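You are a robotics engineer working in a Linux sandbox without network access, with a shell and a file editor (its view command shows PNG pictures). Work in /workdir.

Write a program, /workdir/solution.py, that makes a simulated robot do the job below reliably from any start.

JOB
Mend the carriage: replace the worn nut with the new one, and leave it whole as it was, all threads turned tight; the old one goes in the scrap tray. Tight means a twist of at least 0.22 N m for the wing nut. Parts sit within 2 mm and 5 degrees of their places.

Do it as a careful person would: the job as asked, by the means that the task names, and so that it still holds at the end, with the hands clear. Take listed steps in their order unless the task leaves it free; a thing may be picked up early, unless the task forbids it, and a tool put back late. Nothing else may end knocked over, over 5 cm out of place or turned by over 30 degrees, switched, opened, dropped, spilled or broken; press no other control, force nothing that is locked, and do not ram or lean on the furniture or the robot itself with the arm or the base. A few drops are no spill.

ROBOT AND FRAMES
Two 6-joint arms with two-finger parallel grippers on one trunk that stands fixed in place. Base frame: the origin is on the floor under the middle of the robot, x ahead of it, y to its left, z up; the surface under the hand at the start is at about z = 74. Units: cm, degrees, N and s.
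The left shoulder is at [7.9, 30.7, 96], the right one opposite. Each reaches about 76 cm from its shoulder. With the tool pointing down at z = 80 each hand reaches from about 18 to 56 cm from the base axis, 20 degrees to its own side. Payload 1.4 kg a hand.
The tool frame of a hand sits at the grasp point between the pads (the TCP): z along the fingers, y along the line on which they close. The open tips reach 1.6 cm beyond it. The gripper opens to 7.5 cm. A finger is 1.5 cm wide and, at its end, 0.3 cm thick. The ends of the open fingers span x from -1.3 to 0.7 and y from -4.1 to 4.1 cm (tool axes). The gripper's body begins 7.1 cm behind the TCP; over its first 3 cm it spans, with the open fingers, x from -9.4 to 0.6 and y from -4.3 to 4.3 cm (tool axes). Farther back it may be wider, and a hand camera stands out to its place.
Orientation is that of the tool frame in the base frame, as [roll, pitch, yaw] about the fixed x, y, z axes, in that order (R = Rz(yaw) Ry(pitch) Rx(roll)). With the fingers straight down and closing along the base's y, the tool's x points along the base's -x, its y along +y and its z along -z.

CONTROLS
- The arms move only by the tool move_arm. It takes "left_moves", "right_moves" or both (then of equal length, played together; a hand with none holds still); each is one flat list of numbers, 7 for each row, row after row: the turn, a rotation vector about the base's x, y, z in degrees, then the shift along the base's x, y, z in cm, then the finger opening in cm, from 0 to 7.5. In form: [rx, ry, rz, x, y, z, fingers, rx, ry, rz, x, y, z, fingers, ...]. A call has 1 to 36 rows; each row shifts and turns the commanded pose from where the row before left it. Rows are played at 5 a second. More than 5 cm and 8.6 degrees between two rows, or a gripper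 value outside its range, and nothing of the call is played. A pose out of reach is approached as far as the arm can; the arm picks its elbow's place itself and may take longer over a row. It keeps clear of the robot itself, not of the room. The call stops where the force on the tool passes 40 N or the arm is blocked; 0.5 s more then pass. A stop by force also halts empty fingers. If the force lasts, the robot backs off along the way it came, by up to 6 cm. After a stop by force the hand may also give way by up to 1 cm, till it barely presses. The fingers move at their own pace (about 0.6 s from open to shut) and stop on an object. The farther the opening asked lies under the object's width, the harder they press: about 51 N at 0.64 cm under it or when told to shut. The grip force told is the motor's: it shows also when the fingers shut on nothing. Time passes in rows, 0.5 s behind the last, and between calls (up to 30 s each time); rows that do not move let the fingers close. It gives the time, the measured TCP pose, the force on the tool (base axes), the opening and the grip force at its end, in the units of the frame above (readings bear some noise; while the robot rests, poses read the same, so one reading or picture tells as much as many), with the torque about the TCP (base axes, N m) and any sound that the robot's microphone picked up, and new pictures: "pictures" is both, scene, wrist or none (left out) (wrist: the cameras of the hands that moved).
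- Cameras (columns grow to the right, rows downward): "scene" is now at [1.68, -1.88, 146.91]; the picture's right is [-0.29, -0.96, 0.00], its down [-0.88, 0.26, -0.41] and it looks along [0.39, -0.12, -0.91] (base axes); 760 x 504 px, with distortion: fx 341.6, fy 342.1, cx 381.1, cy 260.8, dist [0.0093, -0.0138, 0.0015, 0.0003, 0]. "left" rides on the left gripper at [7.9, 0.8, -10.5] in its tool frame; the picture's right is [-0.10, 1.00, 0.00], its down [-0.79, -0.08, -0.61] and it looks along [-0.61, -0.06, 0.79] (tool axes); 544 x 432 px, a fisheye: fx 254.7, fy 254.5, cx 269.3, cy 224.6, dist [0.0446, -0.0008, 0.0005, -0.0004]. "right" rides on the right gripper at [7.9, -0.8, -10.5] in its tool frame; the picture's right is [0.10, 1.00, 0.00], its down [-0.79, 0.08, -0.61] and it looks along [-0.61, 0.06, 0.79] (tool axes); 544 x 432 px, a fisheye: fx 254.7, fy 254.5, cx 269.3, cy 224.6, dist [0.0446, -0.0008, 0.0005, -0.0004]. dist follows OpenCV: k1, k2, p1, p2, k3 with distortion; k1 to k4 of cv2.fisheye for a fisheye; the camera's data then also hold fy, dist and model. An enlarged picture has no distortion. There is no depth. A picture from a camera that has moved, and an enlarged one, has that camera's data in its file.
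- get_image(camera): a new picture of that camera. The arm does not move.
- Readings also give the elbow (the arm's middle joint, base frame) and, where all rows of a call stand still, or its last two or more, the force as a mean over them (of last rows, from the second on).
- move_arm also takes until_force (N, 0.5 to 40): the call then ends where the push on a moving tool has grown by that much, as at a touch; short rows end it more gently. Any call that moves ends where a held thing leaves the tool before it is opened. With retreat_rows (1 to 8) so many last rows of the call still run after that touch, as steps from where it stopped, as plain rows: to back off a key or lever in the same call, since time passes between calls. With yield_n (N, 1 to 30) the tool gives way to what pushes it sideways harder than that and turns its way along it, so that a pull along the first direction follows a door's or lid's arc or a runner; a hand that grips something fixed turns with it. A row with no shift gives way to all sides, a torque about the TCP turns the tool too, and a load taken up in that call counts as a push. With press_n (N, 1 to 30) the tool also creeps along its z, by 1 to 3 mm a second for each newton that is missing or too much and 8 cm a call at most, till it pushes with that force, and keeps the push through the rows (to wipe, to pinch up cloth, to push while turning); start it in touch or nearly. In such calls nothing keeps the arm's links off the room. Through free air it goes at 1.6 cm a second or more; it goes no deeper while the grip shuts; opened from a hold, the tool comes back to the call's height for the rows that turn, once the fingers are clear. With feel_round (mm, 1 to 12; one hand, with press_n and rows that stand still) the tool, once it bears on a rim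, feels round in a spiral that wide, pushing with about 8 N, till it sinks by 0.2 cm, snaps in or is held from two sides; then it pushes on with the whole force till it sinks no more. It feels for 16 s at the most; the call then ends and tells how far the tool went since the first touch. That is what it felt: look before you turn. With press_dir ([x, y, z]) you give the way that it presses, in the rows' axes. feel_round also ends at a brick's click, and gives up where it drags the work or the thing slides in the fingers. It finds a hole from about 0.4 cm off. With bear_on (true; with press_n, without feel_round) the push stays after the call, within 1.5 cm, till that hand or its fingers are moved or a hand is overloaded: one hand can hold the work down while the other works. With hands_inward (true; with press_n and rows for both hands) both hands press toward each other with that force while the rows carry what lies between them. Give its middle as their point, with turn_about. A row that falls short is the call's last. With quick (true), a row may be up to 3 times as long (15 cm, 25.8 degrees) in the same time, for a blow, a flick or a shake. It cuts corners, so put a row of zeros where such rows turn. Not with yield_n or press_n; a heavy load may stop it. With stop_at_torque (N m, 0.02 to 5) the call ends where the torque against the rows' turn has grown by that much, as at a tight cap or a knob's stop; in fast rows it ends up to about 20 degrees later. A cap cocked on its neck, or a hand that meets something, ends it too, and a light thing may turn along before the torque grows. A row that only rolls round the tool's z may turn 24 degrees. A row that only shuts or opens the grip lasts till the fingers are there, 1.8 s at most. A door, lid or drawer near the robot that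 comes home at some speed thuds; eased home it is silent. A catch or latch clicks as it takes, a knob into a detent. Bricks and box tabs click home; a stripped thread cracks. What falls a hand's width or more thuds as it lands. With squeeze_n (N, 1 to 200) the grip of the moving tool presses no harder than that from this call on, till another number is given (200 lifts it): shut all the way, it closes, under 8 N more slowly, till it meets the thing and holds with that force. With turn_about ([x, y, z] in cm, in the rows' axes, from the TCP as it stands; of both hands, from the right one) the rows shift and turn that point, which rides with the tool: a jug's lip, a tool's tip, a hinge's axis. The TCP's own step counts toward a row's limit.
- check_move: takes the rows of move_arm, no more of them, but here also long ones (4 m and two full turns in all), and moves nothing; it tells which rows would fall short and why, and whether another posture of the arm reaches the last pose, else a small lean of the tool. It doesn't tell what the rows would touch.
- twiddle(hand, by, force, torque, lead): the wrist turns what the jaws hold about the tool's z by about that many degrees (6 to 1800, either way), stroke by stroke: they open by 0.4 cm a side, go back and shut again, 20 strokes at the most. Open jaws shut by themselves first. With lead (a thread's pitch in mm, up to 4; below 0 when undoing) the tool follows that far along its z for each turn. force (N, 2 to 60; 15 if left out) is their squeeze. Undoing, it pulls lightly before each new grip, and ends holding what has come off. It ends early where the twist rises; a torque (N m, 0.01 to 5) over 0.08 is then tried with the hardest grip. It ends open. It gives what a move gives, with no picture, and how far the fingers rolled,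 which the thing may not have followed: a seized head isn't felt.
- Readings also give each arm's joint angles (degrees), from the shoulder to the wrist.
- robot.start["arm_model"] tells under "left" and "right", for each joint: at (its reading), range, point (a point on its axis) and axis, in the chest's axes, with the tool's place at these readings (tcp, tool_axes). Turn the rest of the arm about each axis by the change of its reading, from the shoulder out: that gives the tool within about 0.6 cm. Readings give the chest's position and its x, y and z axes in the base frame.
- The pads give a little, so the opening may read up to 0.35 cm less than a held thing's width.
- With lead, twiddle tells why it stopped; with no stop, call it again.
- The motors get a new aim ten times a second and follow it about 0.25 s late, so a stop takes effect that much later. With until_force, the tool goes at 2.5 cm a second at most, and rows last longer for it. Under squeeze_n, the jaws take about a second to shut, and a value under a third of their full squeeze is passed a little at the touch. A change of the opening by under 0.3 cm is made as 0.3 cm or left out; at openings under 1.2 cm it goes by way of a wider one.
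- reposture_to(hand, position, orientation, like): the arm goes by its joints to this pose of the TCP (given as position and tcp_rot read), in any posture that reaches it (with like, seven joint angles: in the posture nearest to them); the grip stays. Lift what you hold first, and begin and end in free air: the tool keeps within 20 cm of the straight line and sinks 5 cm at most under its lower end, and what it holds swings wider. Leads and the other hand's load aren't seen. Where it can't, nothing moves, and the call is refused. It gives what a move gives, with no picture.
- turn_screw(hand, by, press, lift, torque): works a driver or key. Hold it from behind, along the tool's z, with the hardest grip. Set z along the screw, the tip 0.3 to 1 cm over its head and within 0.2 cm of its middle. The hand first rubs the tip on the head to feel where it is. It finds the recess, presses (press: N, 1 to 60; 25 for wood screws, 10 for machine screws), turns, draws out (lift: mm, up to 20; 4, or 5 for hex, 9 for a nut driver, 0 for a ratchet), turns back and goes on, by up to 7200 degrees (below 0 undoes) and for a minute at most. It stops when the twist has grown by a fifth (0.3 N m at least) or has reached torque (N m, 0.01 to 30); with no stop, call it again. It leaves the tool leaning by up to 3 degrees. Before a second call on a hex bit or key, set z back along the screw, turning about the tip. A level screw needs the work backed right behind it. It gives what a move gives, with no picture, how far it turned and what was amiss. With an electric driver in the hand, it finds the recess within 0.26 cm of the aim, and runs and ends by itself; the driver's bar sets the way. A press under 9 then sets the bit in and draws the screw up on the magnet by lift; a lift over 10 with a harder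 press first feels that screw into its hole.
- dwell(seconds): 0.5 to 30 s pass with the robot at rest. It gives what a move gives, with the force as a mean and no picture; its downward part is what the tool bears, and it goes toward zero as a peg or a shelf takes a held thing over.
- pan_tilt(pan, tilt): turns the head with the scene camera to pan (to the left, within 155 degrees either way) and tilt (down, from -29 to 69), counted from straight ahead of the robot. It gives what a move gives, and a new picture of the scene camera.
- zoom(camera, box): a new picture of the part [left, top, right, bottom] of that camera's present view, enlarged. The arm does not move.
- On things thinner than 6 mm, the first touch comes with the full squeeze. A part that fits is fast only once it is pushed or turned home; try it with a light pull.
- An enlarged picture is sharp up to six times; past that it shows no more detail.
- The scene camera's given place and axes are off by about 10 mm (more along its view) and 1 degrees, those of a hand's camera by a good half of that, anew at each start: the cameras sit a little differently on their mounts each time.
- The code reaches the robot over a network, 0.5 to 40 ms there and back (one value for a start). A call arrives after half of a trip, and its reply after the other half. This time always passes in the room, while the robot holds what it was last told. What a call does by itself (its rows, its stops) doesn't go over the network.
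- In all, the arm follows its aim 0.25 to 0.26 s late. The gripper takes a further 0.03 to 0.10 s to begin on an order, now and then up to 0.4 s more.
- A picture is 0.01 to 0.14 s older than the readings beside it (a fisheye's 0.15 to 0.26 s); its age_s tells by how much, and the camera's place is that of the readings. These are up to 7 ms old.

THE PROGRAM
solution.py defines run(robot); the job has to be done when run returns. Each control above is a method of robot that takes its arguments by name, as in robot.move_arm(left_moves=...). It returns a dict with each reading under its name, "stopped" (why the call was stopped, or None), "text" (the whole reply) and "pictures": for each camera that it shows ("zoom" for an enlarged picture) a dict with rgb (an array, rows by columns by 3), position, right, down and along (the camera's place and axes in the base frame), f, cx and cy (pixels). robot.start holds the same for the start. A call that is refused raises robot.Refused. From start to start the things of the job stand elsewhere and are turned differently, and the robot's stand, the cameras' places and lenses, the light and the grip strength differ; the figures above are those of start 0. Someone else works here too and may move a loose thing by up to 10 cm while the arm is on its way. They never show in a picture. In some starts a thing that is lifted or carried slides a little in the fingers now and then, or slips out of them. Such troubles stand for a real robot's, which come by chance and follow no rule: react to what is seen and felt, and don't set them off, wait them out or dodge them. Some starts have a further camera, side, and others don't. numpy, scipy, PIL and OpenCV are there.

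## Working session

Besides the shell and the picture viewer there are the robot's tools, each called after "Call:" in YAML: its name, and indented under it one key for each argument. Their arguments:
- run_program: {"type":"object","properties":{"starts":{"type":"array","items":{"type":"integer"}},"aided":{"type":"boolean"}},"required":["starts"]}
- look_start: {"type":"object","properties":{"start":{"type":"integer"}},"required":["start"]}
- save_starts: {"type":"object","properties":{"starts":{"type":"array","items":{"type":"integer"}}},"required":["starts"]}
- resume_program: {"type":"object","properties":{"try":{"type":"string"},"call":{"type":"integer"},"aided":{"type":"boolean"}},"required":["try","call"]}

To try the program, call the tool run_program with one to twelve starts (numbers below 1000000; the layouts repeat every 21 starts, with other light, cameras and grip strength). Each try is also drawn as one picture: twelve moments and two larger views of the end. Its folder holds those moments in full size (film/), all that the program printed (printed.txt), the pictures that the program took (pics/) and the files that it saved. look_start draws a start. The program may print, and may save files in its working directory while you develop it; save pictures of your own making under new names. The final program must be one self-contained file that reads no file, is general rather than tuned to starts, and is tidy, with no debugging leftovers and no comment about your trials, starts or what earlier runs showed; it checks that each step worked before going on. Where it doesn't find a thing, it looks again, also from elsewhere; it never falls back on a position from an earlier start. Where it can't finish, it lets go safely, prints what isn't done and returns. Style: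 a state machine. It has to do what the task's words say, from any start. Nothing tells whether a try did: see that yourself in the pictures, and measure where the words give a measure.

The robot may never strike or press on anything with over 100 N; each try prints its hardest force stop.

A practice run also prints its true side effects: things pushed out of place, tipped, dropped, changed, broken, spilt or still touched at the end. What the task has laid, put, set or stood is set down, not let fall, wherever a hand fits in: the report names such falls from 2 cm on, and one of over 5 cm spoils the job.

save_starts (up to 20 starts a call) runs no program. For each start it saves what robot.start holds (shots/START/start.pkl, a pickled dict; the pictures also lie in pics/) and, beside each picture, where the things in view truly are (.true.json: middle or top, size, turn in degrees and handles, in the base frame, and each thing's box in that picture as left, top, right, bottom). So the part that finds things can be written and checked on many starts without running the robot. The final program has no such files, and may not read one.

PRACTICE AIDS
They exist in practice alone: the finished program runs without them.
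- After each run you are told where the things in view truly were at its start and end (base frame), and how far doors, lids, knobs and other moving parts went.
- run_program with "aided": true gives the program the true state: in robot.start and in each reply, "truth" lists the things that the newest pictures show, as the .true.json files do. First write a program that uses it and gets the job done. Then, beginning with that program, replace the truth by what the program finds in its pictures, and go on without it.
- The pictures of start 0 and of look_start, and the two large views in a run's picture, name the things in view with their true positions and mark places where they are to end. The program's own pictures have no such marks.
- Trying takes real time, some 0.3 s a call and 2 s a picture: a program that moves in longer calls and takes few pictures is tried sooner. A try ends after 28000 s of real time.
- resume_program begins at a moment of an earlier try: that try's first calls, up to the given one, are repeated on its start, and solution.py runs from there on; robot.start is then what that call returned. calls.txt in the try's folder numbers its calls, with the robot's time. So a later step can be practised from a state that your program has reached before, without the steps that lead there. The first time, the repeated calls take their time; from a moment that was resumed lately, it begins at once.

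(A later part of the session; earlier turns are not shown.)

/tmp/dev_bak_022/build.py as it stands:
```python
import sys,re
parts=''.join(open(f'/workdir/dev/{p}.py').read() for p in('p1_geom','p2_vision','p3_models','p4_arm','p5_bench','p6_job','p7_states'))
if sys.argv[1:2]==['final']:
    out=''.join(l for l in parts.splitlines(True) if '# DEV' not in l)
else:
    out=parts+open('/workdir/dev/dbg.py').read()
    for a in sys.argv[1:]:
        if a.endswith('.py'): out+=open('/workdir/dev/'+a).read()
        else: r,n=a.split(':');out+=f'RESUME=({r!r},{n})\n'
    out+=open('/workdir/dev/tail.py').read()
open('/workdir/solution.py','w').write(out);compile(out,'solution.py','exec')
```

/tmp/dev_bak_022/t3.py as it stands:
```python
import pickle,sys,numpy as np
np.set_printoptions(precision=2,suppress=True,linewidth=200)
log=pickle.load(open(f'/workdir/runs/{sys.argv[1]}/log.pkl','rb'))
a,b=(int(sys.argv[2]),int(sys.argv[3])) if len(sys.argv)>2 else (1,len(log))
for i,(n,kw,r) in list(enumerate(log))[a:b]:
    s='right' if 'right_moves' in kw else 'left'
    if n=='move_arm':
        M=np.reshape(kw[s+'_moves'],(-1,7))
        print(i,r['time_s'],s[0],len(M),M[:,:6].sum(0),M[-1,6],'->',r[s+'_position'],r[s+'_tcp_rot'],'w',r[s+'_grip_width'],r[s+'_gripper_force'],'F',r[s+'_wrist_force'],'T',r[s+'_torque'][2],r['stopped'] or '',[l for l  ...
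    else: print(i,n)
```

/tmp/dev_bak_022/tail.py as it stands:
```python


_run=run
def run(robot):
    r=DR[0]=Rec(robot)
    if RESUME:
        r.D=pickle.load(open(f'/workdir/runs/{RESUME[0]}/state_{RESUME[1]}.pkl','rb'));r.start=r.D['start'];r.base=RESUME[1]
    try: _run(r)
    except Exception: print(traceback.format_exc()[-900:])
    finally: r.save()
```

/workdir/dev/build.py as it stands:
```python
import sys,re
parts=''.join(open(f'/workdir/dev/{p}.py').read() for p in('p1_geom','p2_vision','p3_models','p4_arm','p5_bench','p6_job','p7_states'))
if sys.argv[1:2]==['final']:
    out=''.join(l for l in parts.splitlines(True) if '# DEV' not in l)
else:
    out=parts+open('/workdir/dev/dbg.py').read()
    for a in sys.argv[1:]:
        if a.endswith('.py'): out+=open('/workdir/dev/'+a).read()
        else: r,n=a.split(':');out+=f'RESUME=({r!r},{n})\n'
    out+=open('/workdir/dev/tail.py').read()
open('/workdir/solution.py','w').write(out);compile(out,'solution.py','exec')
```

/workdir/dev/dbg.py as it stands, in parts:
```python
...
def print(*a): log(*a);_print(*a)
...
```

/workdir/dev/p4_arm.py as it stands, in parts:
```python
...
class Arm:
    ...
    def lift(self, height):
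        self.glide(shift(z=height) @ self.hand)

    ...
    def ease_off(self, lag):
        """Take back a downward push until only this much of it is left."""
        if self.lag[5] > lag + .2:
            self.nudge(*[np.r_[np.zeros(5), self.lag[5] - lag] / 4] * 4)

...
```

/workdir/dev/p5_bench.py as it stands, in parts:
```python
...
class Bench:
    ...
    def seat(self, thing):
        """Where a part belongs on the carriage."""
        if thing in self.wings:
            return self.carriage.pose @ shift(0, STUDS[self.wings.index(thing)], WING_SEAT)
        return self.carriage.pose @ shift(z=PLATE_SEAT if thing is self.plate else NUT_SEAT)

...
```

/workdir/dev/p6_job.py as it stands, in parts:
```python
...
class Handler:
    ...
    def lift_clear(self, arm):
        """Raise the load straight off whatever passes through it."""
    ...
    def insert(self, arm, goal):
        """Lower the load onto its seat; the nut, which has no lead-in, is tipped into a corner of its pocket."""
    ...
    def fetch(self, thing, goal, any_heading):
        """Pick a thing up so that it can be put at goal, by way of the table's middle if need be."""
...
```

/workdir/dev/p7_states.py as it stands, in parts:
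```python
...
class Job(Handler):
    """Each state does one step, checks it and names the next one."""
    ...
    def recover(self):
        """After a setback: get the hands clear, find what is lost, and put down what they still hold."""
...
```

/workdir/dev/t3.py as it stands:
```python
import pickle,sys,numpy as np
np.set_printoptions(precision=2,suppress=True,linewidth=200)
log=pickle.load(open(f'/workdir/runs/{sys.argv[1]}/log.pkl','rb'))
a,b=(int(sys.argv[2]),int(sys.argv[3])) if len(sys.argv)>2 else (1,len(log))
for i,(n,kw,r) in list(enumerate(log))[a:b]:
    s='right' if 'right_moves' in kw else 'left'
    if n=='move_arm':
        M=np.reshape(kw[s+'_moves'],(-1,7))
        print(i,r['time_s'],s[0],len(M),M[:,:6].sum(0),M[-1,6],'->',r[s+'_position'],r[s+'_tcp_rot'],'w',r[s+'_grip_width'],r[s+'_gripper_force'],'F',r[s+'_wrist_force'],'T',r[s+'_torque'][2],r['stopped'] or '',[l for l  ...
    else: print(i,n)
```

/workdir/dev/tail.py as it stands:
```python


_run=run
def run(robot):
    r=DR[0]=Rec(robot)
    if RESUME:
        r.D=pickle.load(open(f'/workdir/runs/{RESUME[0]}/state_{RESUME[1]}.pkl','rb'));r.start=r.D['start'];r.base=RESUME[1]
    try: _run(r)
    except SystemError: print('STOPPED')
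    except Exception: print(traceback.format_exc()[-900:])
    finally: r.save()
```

Call:
resume_program:
  try: "043_start215"
  call: 413
  aided: true

```text
start 215: the program ran to its end; ended at 645 s after 19 calls; force stops 0; side effects: none; picture: runs/049_start215/film.png
truly, at the start (base frame, cm): new nut middle [51.8, 33.1, 76.0], turned -32.0 degrees; keeper plate middle [48.5, 2.0, 78.4], turned -90.0 degrees; wing nut middle [48.5, 8.4, 79.9], turned -90.0 degrees; wing nut middle [48.5, -4.4, 79.9], turned -90.0 degrees; worn nut middle [48.5, 2.0, 79.2], turned -90.0 degrees; scrap tray top [51.0, -34.0, 74.4], turned -93.0 degrees; scrap tray middle [51.0, -34.0, 75.4], turned -93.0 degrees
truly, at the end (base frame, cm): new nut middle [57.9, 37.5, 76.0], turned -31.0 degrees; keeper plate middle [37.6, 7.0, 74.4], turned -90.0 degrees; wing nut middle [48.2, 18.8, 75.1], turned -15.0 degrees; wing nut middle [37.6, -5.1, 75.1], turned -138.0 degrees; worn nut middle [51.4, -34.2, 76.4], turned -122.0 degrees; scrap tray top [51.0, -34.0, 74.4], turned -93.0 degrees; leaflet middle [73.9, 14.0, 87.3], turned -73.0 degrees; scrap tray middle [51.0, -34.0, 75.4], turned -93.0 degrees
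FAIL 0 new 16 the left arm was stopped: stopped in row 5 (left hand): the held thing left the tool; the commanded pose is now the measured one
STOPPED
```

```bash
cd /workdir/dev && python3 t3.py 049_start215 1 20 | cut -c1-260; python3 t3.py 047_start215 8 22 | cut -c1-200
```

```text
1 625.0 l 9 [ -6.82 -13.16 -48.84   9.47   6.18  -7.78] 5.2 -> [59.34, 38.6, 82.5] [-176.4, 28.2, 137.3] w 5.13 0.1 F [-2.5, -0.9, 0.1] T 0.02  []
2 626.8 l 6 [-0.43 -0.61 -0.14 -0.05  0.16 -1.91] 5.2 -> [59.45, 38.75, 80.83] [-176.7, 29.1, 136.9] w 5.13 0.1 F [0.2, -0.4, 0.6] T 0.03  []
3 dwell
4 zoom
5 630.1 l 8 [ 0.02  0.28  0.13 -0.03  0.25 -3.33] 5.2 -> [59.33, 38.98, 77.26] [-176.6, 29.0, 137.0] w 5.13 0.1 F [0.2, -0.2, 0.2] T -0.01  []
6 dwell
7 zoom
8 632.9 l 4 [-0.01  0.06  0.05  0.06  0.04 -0.14] 5.2 -> [59.3, 39.01, 77.09] [-176.5, 28.9, 137.1] w 5.13 0.0 F [-1.2, -1.3, -0.3] T 0.01  []
9 634.2 l 4 [0.04 0.01 0.02 0.09 0.02 0.03] 5.2 -> [59.47, 39.0, 77.08] [-176.6, 29.0, 137.0] w 5.13 0.1 F [-0.5, 0.0, 0.6] T 0.03  []
10 635.7 l 1 [0. 0. 0. 0. 0. 0.] 0.0 -> [59.51, 38.98, 77.12] [-176.6, 28.9, 137.0] w 3.47 52.2 F [-0.1, -0.4, 0.4] T -0.02  []
11 636.8 l 3 [ 0.  -0.   0.  -0.   0.   0.6] 0.0 -> [59.42, 38.95, 77.12] [-176.2, 28.7, 137.2] w 3.47 53.0 F [-9.0, -3.2, -0.6] T -0.02  []
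12 638.0 l 3 [ 0.07 -0.23 -0.01  0.05  0.02  0.6 ] 0.0 -> [59.14, 38.96, 77.21] [-175.5, 28.2, 137.4] w 3.47 52.8 F [-1.7, -0.2, -1.4] T -0.01  []
13 639.1 l 3 [ 0.14 -0.71  0.08  0.22  0.01  0.52] 0.0 -> [58.91, 38.79, 77.33] [-175.5, 28.1, 137.3] w 3.47 52.8 F [8.3, 2.3, -2.9] T -0.05  []
14 640.5 l 3 [ 0.09 -0.76  0.13  0.36  0.11  0.4 ] 0.0 -> [59.25, 39.11, 77.83] [-176.1, 28.2, 137.6] w 3.47 53.2 F [7.4, 2.2, -3.9] T 0.01  []
15 dwell
16 zoom
17 get_image
18 643.9 l 5 [ 0.   -0.    0.   -0.    0.    0.85] 0.0 -> [58.98, 39.05, 77.94] [-175.4, 27.8, 137.9] w 3.47 53.0 F [-0.5, -0.3, -3.1] T 0.03  []
19 645.5 l 28 [  1.93  -1.32 -57.9  -10.28 -35.79   4.89] 0.0 -> [55.3, 35.02, 81.57] [-178.5, 29.8, 129.8] w 0.0 40.9 F [1.0, 0.2, -2.0] T -0.01 stopped in row 5 (left hand): the held thing left the tool; the commanded pose is now the measured one []
8 632.6 l 4 [-0.    0.07  0.06  0.09  0.03 -0.14] 5.2 -> [59.33, 38.96, 77.02] [-176.4, 28.8, 137.1] w 5.13 0.1 F [-2.1, -0.8, 0.3] T 0.0  []
9 634.0 l 1 [0. 0. 0. 0. 0. 0.] 0.0 -> [59.35, 38.96, 77.03] [-176.4, 28.9, 137.1] w 3.47 53.3 F [1.2, 0.5, 1.1] T 0.01  []
10 635.2 l 3 [ 0.  -0.   0.  -0.   0.   0.6] 0.0 -> [59.34, 38.9, 77.1] [-176.4, 28.9, 137.1] w 3.47 52.2 F [2.1, -0.1, -2.4] T -0.04  []
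11 636.3 l 3 [ 0.   -0.    0.    0.01  0.04  0.53] 0.0 -> [58.86, 38.9, 77.16] [-175.2, 28.2, 137.7] w 3.47 53.0 F [-2.6, -1.4, -2.2] T 0.0  []
12 637.5 l 3 [ 0.18 -0.74 -0.01  0.29  0.04  0.48] 0.0 -> [58.8, 38.98, 77.24] [-174.9, 27.7, 137.9] w 3.47 52.8 F [1.5, 0.8, -2.5] T -0.01  []
13 638.6 l 3 [ 0.1  -0.8  -0.06  0.33 -0.01  0.41] 0.0 -> [58.87, 38.97, 77.3] [-175.3, 27.9, 137.6] w 3.47 52.9 F [-0.9, -0.8, -3.7] T 0.01  []
14 639.8 l 3 [ 0.02 -0.56  0.01  0.29 -0.01  0.39] 0.0 -> [59.29, 39.07, 77.73] [-176.0, 28.3, 137.4] w 3.47 53.0 F [-0.9, -0.5, -2.6] T 0.0  []
15 dwell
16 zoom
17 get_image
18 643.1 l 4 [ 0.   -0.    0.   -0.    0.    0.72] 0.0 -> [59.18, 39.01, 78.06] [-175.6, 28.1, 137.5] w 3.47 53.1 F [-7.2, -1.4, -2.8] T 0.0  []
19 649.3 l 28 [  1.98  -0.91 -54.17 -10.51 -35.66   4.65] 0.0 -> [49.12, 4.14, 83.63] [-177.8, 27.6, 82.6] w 3.47 53.1 F [-3.3, 1.6, -3.2] T -0.04  []
20 650.8 l 5 [-2.16  1.68 -0.5  -0.45 -0.83 -0.9 ] 0.0 -> [48.81, 3.13, 82.7] [-176.7, 29.7, 82.4] w 3.47 52.8 F [6.7, -3.0, -2.9] T -0.06  []
21 dwell
```

```bash
cd /workdir/dev && cat > x8.py <<'EOF'

def reinsert(job,count=16):
    b=job.bench;thing=b.new;plan=None
    def release(arm,M,free):
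        arm.ease_off(free);job.lift_clear(arm);arm.lift(1.5)
    for k in range(count):
        try:
            if not thing.holder:
                plan=job.fetch(thing,b.seat(thing),False)
            n=DR[0].n
            job.release=release
            job.insert(plan.arm,plan.goal);print('IN',k,plan.arm.side,plan.lean,plan.yaw,n,DR[0].n-n)
        except Setback as e:
            print('FAIL',k,DR[0].n,e);job.__dict__.pop('release',0)
            job.recover()
    raise SystemError('stop')
Job.seat_new_nut=reinsert
EOF
python3 build.py x8.py 043_start215:413
```

```text
(no output)
```

Call:
resume_program:
  try: "043_start215"
  call: 413
  aided: true

```text
start 215: the program ran to its end; ended at 1860 s after 1295 calls; force stops 0; side effects: carriage nut is still touched; picture: runs/050_start215/film.png
truly, at the start (base frame, cm): new nut middle [51.8, 33.1, 76.0], turned -32.0 degrees; keeper plate middle [48.5, 2.0, 78.4], turned -90.0 degrees; wing nut middle [48.5, 8.4, 79.9], turned -90.0 degrees; wing nut middle [48.5, -4.4, 79.9], turned -90.0 degrees; worn nut middle [48.5, 2.0, 79.2], turned -90.0 degrees; scrap tray top [51.0, -34.0, 74.4], turned -93.0 degrees; scrap tray middle [51.0, -34.0, 75.4], turned -93.0 degrees
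truly, at the end (base frame, cm): new nut middle [48.7, 1.9, 82.0], turned -89.0 degrees; keeper plate middle [37.6, 7.0, 74.4], turned -90.0 degrees; wing nut middle [48.2, 18.8, 75.1], turned -15.0 degrees; wing nut middle [37.6, -5.1, 75.1], turned -138.0 degrees; worn nut middle [51.4, -34.2, 76.4], turned -122.0 degrees; scrap tray top [51.0, -34.0, 74.4], turned -93.0 degrees; leaflet middle [73.9, 14.0, 87.3], turned -73.0 degrees; scrap tray middle [51.0, -34.0, 75.4], turned -93.0 degrees
IN 0 left 30 -45.0 16 36
IN 1 left 30 -45.0 52 328
IN 2 left 30 -45.0 380 51
IN 3 left 30 -45.0 431 230
IN 4 left 30 -45.0 661 48
IN 5 left 30 -45.0 709 164
IN 6 left 30 -45.0 873 35
IN 7 left 30 -45.0 908 33
IN 8 left 30 -45.0 941 61
IN 9 left 30 -45.0 1002 38
IN 10 left 30 -45.0 1040 63
IN 11 left 30 -45.0 1103 33
IN 12 left 30 -45.0 1136 46
IN 13 left 30 -45.0 1182 35
IN 14 left 30 -45.0 1217 33
IN 15 left 30 -45.0 1250 45
STOPPED
```

```bash
cd /workdir/dev; ls; wc -l p*.py; cat build.py; cat x2.py; cat tail.py
```

```text
P.pkl
bak
build.py
core.py
d.sh
dbg.py
detail.txt
e1.py
e10.py
e11.py
e2.py
e3.py
e4.py
e5.py
e6.py
e7.py
e8.py
e9.py
ed.py
exp.py
fit0.py
g1.py
g2.py
g3.py
g4.py
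g5.py
g6.py
g7.py
held_cases.pkl
lib.py
m1.py
m2.py
mont.py
nopolish.py
p1_geom.py
p2_vision.py
p3_models.py
p4_arm.py
p5_bench.py
p6_job.py
p7_states.py
q1.py
q10.py
q11.py
q12.py
q13.py
q14.py
q15.py
q16.py
q17.py
q18.py
q19.py
q2.py
q3.py
q4.py
q5.py
q6.py
q7.py
q8.py
q9.py
reach.py
rec.py
s.sh
t1.py
t10.py
t11.py
t12.py
t13.py
t14.py
t15.py
t16.py
t17.py
t18.py
t19.py
t2.py
t20.py
t21.py
t22.py
t23.py
t24.py
t25.py
t26.py
t27.py
t28.py
t29.py
t3.py
t30.py
t4.py
t5.py
t6.py
t7.py
t8.py
t9.py
tail.py
v1.py
v2.py
v3.py
v4.py
v5.py
v6.py
v7.py
v8.py
vis0.py
x1.py
x2.py
x3.py
x4.py
x5.py
x6.py
x7.py
x8.py
  170 p1_geom.py
  232 p2_vision.py
  166 p3_models.py
  196 p4_arm.py
  390 p5_bench.py
  378 p6_job.py
  338 p7_states.py
 1870 total
import sys,re
parts=''.join(open(f'/workdir/dev/{p}.py').read() for p in('p1_geom','p2_vision','p3_models','p4_arm','p5_bench','p6_job','p7_states'))
if sys.argv[1:2]==['final']:
    out=''.join(l for l in parts.splitlines(True) if '# DEV' not in l)
else:
    out=parts+open('/workdir/dev/dbg.py').read()
    for a in sys.argv[1:]:
        if a.endswith('.py'): out+=open('/workdir/dev/'+a).read()
        else: r,n=a.split(':');out+=f'RESUME=({r!r},{n})\n'
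    out+=open('/workdir/dev/tail.py').read()
open('/workdir/solution.py','w').write(out);compile(out,'solution.py','exec')
MAXSET[0]=4


_run=run
def run(robot):
    r=DR[0]=Rec(robot)
    if RESUME:
        r.D=pickle.load(open(f'/workdir/runs/{RESUME[0]}/state_{RESUME[1]}.pkl','rb'));r.start=r.D['start'];r.base=RESUME[1]
    try: _run(r)
    except SystemError: print('STOPPED')
    except Exception: print(traceback.format_exc()[-900:])
    finally: r.save()
```

```bash
cd /workdir/dev; cat p1_geom.py p2_vision.py
```

```text
import copy
from dataclasses import dataclass, replace
from functools import partial
from itertools import product

import cv2
import numpy as np
from scipy.ndimage import gaussian_filter1d, maximum_filter1d
from scipy.spatial import ConvexHull

inv = np.linalg.inv
norm = np.linalg.norm


# ---------------------------------------------------------------- poses (cm, degrees)

def rot(vector):
    return cv2.Rodrigues(np.radians(np.asarray(vector, float)))[0]


def rotvec(R):
    return np.degrees(cv2.Rodrigues(np.ascontiguousarray(R[:3, :3]))[0].ravel())


def pose(p=(0, 0, 0), R=None):
    M = np.eye(4)
    M[:3, 3] = p
    if R is not None:
        M[:3, :3] = R
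    return M


def shift(x=0., y=0., z=0.):
    return pose((x, y, z))


def turn(x=0., y=0., z=0.):
    return pose(R=rot((x, y, z)))


def twist(v):
    """Pose from a rotation vector and a shift."""
    return pose(v[3:6], rot(v[:3]))


def untwist(M):
    return np.r_[rotvec(M), M[:3, 3]]


def step_to(A, B):
    """The turn and the shift, in base axes, that take A to B."""
    return np.r_[rotvec(B @ inv(A)), B[:3, 3] - A[:3, 3]]


def stepped(A, step):
    return pose(A[:3, 3] + step[3:], rot(step[:3]) @ A[:3, :3])


def carry(M, points):
    return np.asarray(points, float) @ M[:3, :3].T + M[:3, 3]


def heading(M):
    return np.degrees(np.arctan2(M[1, 0] - M[0, 1], M[0, 0] + M[1, 1]))


def tilt(M):
    return np.degrees(np.arccos(np.clip(M[2, 2], -1, 1)))


def wrap(angle, period=360.):
    return (angle + period / 2) % period - period / 2


def blend(A, B, u):
    return stepped(A, u * step_to(A, B))


def spread(*sigmas):
    return np.diag(np.square(sigmas, dtype=float))


def lattice(step, x, y, z=0.):
    """Points in a box about the origin, with these half sizes."""
    return np.array(list(product(*(step * np.arange(-round(h / step), round(h / step) + 1) for h in (x, y, z)))))


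def sweep(limit, step):
    """Values up to the limit on either side of zero, the smallest first."""
    return sorted(np.arange(-limit, limit + step / 2, step), key=abs)


def attitudes(most, step=15):
    """Turns that tip a thing in any direction, by up to this many degrees."""
    return [turn(z=way) @ turn(y=angle) @ turn(z=-way) for angle in range(0, most + 1, step)
            for way in np.linspace(0, 360, int(360 / step * np.sin(np.radians(angle))) + 1, endpoint=False)]


def tool_at(p, yaw=0., lean=0.):
    """Tool pose with the fingers down, leaning away from the hand's camera."""
    return pose(p) @ turn(z=yaw) @ turn(y=180 - lean)


def yaw_of(H):
    return np.degrees(np.arctan2(-H[0, 1], H[1, 1]))


def flat(M, z):
    """The upright pose at height z that is nearest to M."""
    return shift(M[0, 3], M[1, 3], z) @ turn(z=heading(M))


def spin(H, angle):
    """H turned about the vertical through its own origin."""
    return pose(H[:3, 3], rot((0, 0, angle)) @ H[:3, :3])


def between(A, B, step=4., swing=7.5):
    """Tool poses from A to B; the yaw never passes behind the wrist."""
    a, b = yaw_of(A), yaw_of(B)
    A, B = spin(A, -a), spin(B, -b)
    count = int(max(norm(B[:3, 3] - A[:3, 3]) / step, np.hypot(b - a, norm(rotvec(B @ inv(A)))) / swing)) + 1
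    return [spin(blend(A, B, u), a + u * (b - a)) for u in np.arange(1, count + 1) / count]


class Chain:
    """Kinematics of one arm."""
    MOVING = [0, 1, 3, 4, 5, 6]
    LEAST_BEND = 14.    # of the elbow; a straighter arm shakes and misreads forces

    def __init__(self, model, chest):
        self.points = np.array(model['point'])[self.MOVING] + chest
        axes = np.array(model['axis'])[self.MOVING]
        self.axes = axes / norm(axes, axis=1)[:, None]
        self.home = np.array(model['at'])[self.MOVING]
        self.low, self.high = np.array(model['range'])[self.MOVING].T
        upper, lower = np.diff(self.points[1:4], axis=0)
        self.low[2] = self.home[2] - np.degrees(np.arccos(upper @ lower / norm(upper) / norm(lower))) + self.LEAST_BEND
        self.tool = pose(np.array(model['tcp']) + chest, rot(rotvec(np.array(model['tool_axes']).T)))

    def forward(self, q):
        """Tool pose, and its Jacobian (turn, then shift, per degree) in the base frame."""
        R, t = np.eye(3), np.zeros(3)
        axes, points = np.empty((6, 3)), np.empty((6, 3))
        for j in range(6):
            axes[j], points[j] = R @ self.axes[j], R @ self.points[j] + t
            Q = rot(self.axes[j] * (q[j] - self.home[j]))
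            t = t + R @ (self.points[j] - Q @ self.points[j])
            R = R @ Q
        H = pose(t, R) @ self.tool
        return H, np.r_[axes.T, np.radians(np.cross(axes, H[:3, 3] - points)).T]

    def inverse(self, H, q, offset=0.):
        """Joint readings near q that give H, and how far they miss it."""
        scale = np.array([.35, .35, .35, 1, 1, 1])
        q = np.array(q, float)
        for _ in range(30):
            now, J = self.forward(q + offset)
            miss = scale * np.r_[rotvec(H @ inv(now)), H[:3, 3] - now[:3, 3]]
            if norm(miss) < 2e-3:
                break
            J = J * scale[:, None]
            for _ in range(2):
                step = np.linalg.solve(J.T @ J + 2e-4 * np.eye(6), J.T @ miss)
                J = J * ~(((q <= self.low) & (step < 0)) | ((q >= self.high) & (step > 0)))
            moved = np.clip(q + step * 20 / max(20, np.abs(step).max()), self.low, self.high)
            if np.abs(moved - q).max() < 5e-3:
                break
            q = moved
        return q, norm(miss)


# ---------------------------------------------------------------- pictures and edge fitting

# Colour weights that are higher inside an outline than outside it; ANY takes any contrast.
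WARM = np.array([1., 0, -1])
BRIGHT_RED = np.array([1., 0, 0])
RED = np.array([.5, -1, .5])
NOT_BLUE = np.array([0, 2., -2])
LIGHT = np.ones(3) / 3
DARK = -LIGHT
ANY = np.zeros(3)


class View:
    """A picture and its lens."""

    def __init__(self, picture):
        self.rgb = np.asarray(picture['rgb'], np.float32)
        self.size = np.array(self.rgb.shape[1::-1])
        self.f = np.array([picture['f'], picture.get('fy', picture['f'])])
        self.centre = np.array([picture['cx'], picture['cy']])
        self.fisheye = np.array(picture['dist'][:4]) if picture.get('model') == 'fisheye' else None

    def bend(self, angle):
        return angle * (1 + sum(k * angle ** (2 * i + 2) for i, k in enumerate(self.fisheye)))

    def project(self, X):
        if self.fisheye is None:
            return X[..., :2] / np.maximum(X[..., 2:], .5) * self.f + self.centre
        r = norm(X[..., :2], axis=-1, keepdims=True) + 1e-9
        return X[..., :2] / r * self.bend(np.minimum(np.arctan2(r, X[..., 2:]), 1.6)) * self.f + self.centre

    def rays(self, uv):
        xy = (np.asarray(uv, float) - self.centre) / self.f
        if self.fisheye is not None:
            r = norm(xy, axis=-1, keepdims=True) + 1e-9
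            angles = np.linspace(0, 1.5, 200)
            xy = xy / r * np.tan(np.interp(r, self.bend(angles), angles))
        return np.concatenate([xy, np.ones_like(xy[..., :1])], -1)

    def shows(self, X, margin=4):
        uv = self.project(X)
        return (X[..., 2] > 2) & (uv > margin).all(-1) & (uv < self.size - 1 - margin).all(-1)

    def blurred(self, sigma):
        soft = copy.copy(self)
        soft.rgb = cv2.GaussianBlur(self.rgb, (0, 0), sigma)
        return soft

    def colours(self, uv):
        flat = np.asarray(uv, np.float32).reshape(len(uv), -1, 2)
        out = cv2.remap(self.rgb, flat[..., 0], flat[..., 1], cv2.INTER_LINEAR, borderMode=cv2.BORDER_REPLICATE)
        return out.reshape(uv.shape[:-1] + (3,))


def rounded(a, b, r, step=.3, centre=(0, 0)):
    """Outline of a rounded rectangle: rows of x, y and the outward normal."""
    rows = []
    for k, corner in enumerate([(a - r, b - r), (r - a, b - r), (r - a, r - b), (a - r, r - b)]):
        n = np.array([np.cos(k * np.pi / 2), np.sin(k * np.pi / 2)])
        length = 2 * ((a if k % 2 else b) - r)
        count = round(length / step)
        for i in range(count):
            rows.append([*(corner + r * n + np.array([n[1], -n[0]]) * length * (1 - (i + .5) / count)), *n])
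        count = round(r * np.pi / 2 / step)
        for i in range(count):
            angle = (k + (i + .5) / count) * np.pi / 2
            n = np.array([np.cos(angle), np.sin(angle)])
            rows.append([*(corner + r * n), *n])
    return np.array(rows) + [*centre, 0, 0]


def circle(r, centre=(0, 0), count=24):
    angle = (np.arange(count) + .5) * 2 * np.pi / count
    n = np.c_[np.cos(angle), np.sin(angle)]
    return np.c_[r * n + centre, n]


def rim(outline, z, colour):
    """Edge samples (point, tangent, colour weights) of an outline at height z."""
    n = len(outline)
    return np.c_[outline[:, :2], np.broadcast_to(z, n), -outline[:, 3], outline[:, 2], np.zeros(n),
                 np.tile(colour, (n, 1))]


def line(a, b, colour, count):
    """Edge samples from a to b, with the inside on their left as the camera sees them."""
    a, b = np.array(a, float), np.array(b, float)
    return np.c_[np.linspace(a, b, count), np.tile(np.r_[(b - a) / norm(b - a), colour], (count, 1))]


def facing(outline, eye):
    return ((eye[:2] - outline[:, :2]) * outline[:, 2:]).sum(1) > 0


def lathe(*profile, centre=(0, 0)):
    """Corner points of a round part from its (radius, height) profile."""
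    return np.vstack([rim(circle(r, centre, 48), z, ANY)[:, :3] for r, z in profile])


def slab(outline, z0, z1):
    return np.vstack([rim(outline, z, ANY)[:, :3] for z in (z0, z1)])


def silhouette(corners, eye, colour, step):
    """Edge samples round a convex part as it is seen from the eye."""
    rays = corners - eye
    along = rays.mean(0)
    u = np.cross(along, (.6, .8, .01))
    v = np.cross(along, u)
    image = rays @ np.c_[u / norm(u), v / norm(v)] / (rays @ along)[:, None] * (along @ along)
    ring = ConvexHull(image).vertices[::-1]
    ring = np.r_[ring, ring[0]]
    ends = np.r_[0, np.cumsum(norm(np.diff(image[ring], axis=0), axis=1))]
    at = np.interp(np.arange(step / 2, ends[-1], step), ends, np.arange(len(ring)))
    a, b = corners[ring[at.astype(int)]], corners[ring[at.astype(int) + 1]]
    return np.c_[a + (at % 1)[:, None] * (b - a), (b - a) / norm(b - a, axis=1)[:, None], np.tile(colour, (len(at), 1))]


def prism(outline, z0, z1, grow=0.):
    """A convex solid as rows of half spaces."""
    o = outline[np.unique(outline[:, 2:].round(2), axis=0, return_index=True)[1]]
    sides = np.c_[o[:, 2:], np.zeros(len(o)), -(o[:, :2] * o[:, 2:]).sum(1) - grow]
    return np.r_[sides, [[0, 0, 1, -z1 - grow], [0, 0, -1, z0]]]


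def hull(points, grow=0.):
    return np.unique(ConvexHull(points).equations.round(5), axis=0) - [0, 0, 0, grow]


def placed(solids, M):
    return [S @ inv(M) for S in solids]


def hidden(points, eye, solids):
    out = np.zeros(len(points), bool)
    for S in solids:
        depth, rate = points @ S[:, :3].T + S[:, 3], (eye - points) @ S[:, :3].T
        t = -depth / np.where(np.abs(rate) < 1e-9, 1e-9, rate)
        out |= np.where(rate >= 0, t, 1).min(1) > np.maximum(np.where(rate < 0, t, 0).max(1), .004)
    return out


def unhidden(edges, eye, solids):
    return edges[~hidden(edges[:, :3], eye, solids)]


def normals(view, M, edges):
    """Pixel, tangent and outward normal of every sample."""
    uv = view.project(carry(M, edges[:, :3]))
    t = view.project(carry(M, edges[:, :3] + .01 * edges[:, 3:6])) - uv
    t /= norm(t, axis=1)[:, None] + 1e-12
    return uv, t, np.c_[-t[:, 1], t[:, 0]]


def strength(step, edges):
    """How much a colour step from outside to inside speaks for each edge."""
    colour = edges[:, 6:]
    return np.where(colour.any(1), (step * colour).sum(-1), norm(step, axis=-1) / 1.7)


def visible(view, M, model, blockers):
    eye = inv(M)[:3, 3]
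    edges = unhidden(model(eye), eye, placed(blockers, inv(M)))
    return edges[view.shows(carry(M, edges[:, :3]))]


def scan(view, guesses, offsets, model, gap, blockers=(), keep=1):
    """The guesses, each moved by its best offset, whose edges stand out most; gap is in pixels."""
    soft, ranked = view.blurred(gap / 2), []
    for M in guesses:
        edges = visible(view, M, model, blockers)
        if len(edges) >= 8:
            n = gap * normals(view, M, edges)[2]
            uv = view.project(carry(M, edges[:, :3]) + offsets[:, None])
            score = np.tanh(strength(soft.colours(uv - n) - soft.colours(uv + n), edges) / 25).mean(1)
            ranked.append((score.max(), pose(offsets[score.argmax()]) @ M))
    return [M for _, M in sorted(ranked, key=lambda entry: -entry[0])[:keep]]


def search(view, M, edges, reach):
    """Where the picture has each edge, within reach pixels of the model."""
    offsets = np.arange(-reach - 3, reach + 3.1, .5)
    uv, t, n = normals(view, M, edges)
    grid = (uv[:, None, None] + offsets[:, None, None] * n[:, None, None]
            + np.array([-1.5, 0, 1.5])[:, None] * t[:, None, None])
    slope = 2 * gaussian_filter1d(view.colours(grid).mean(2), 2, axis=1, order=1, mode='nearest')
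    g = strength(-slope.swapaxes(0, 1), edges).T
    core = g[:, 6:-6]
    peaks = np.where((core >= g[:, 5:-7]) & (core >= g[:, 7:-5]), core, 0)
    k = np.argmax(peaks * np.exp(-.5 * (offsets[6:-6] / reach) ** 2), 1)
    i = np.arange(len(edges))
    a, b, c = g[i, k + 5], g[i, k + 6], g[i, k + 7]
    offset = offsets[k + 6] + .5 * np.clip(.5 * (a - c) / np.minimum(a - 2 * b + c, -1e-6), -1, 1)
    return uv + offset[:, None] * n, n, peaks[i, k] > 2


class Match:
    """A fitted pose in the camera's frame, with its support and its information matrix."""

    def __init__(self, M, count=0, share=0., information=None):
        self.M, self.count, self.share, self.information = M, count, share, information

    def worth(self):
        return self.count * self.share


def fit(view, guess, model, doubt, reaches=(12, 7, 4, 3, 3), blockers=(), start=None):
    """Fit model(eye) -> edges to the picture; doubt is the covariance of the guess."""
    M = guess if start is None else start
    prior = inv(doubt)
    for reach in reaches:
        edges = visible(view, M, model, blockers)
        if len(edges) < 8:
            return Match(M)
        points = edges[:, :3]
        found, n, clear = search(view, M, edges, reach)
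        for tolerance in (.6, .4, .3, .25):
            X = carry(M, points)
            uv = view.project(X)
            error = ((found - uv) * n).sum(1)
            g = np.stack([((view.project(X + 1e-3 * axis) - uv) * n).sum(1) for axis in M[:3, :3].T], 1) * 1e3
            J = np.c_[np.radians(np.cross(points, g)), g]
            s = max(1., reach * tolerance)
            w = clear / (1 + (error / s) ** 2) ** 2 / (1.5 * s) ** 2
            information = J.T @ (J * w[:, None])
            M = M @ twist(np.linalg.solve(information + prior, J.T @ (w * error) - prior @ untwist(inv(guess) @ M)))
    good = clear & (np.abs(((found - view.project(carry(M, points))) * n).sum(1)) < 1.5)
    match = Match(M, good.sum(), good.mean(), information)
    match.debug = (view, points, good)  # DEV
    return match
```

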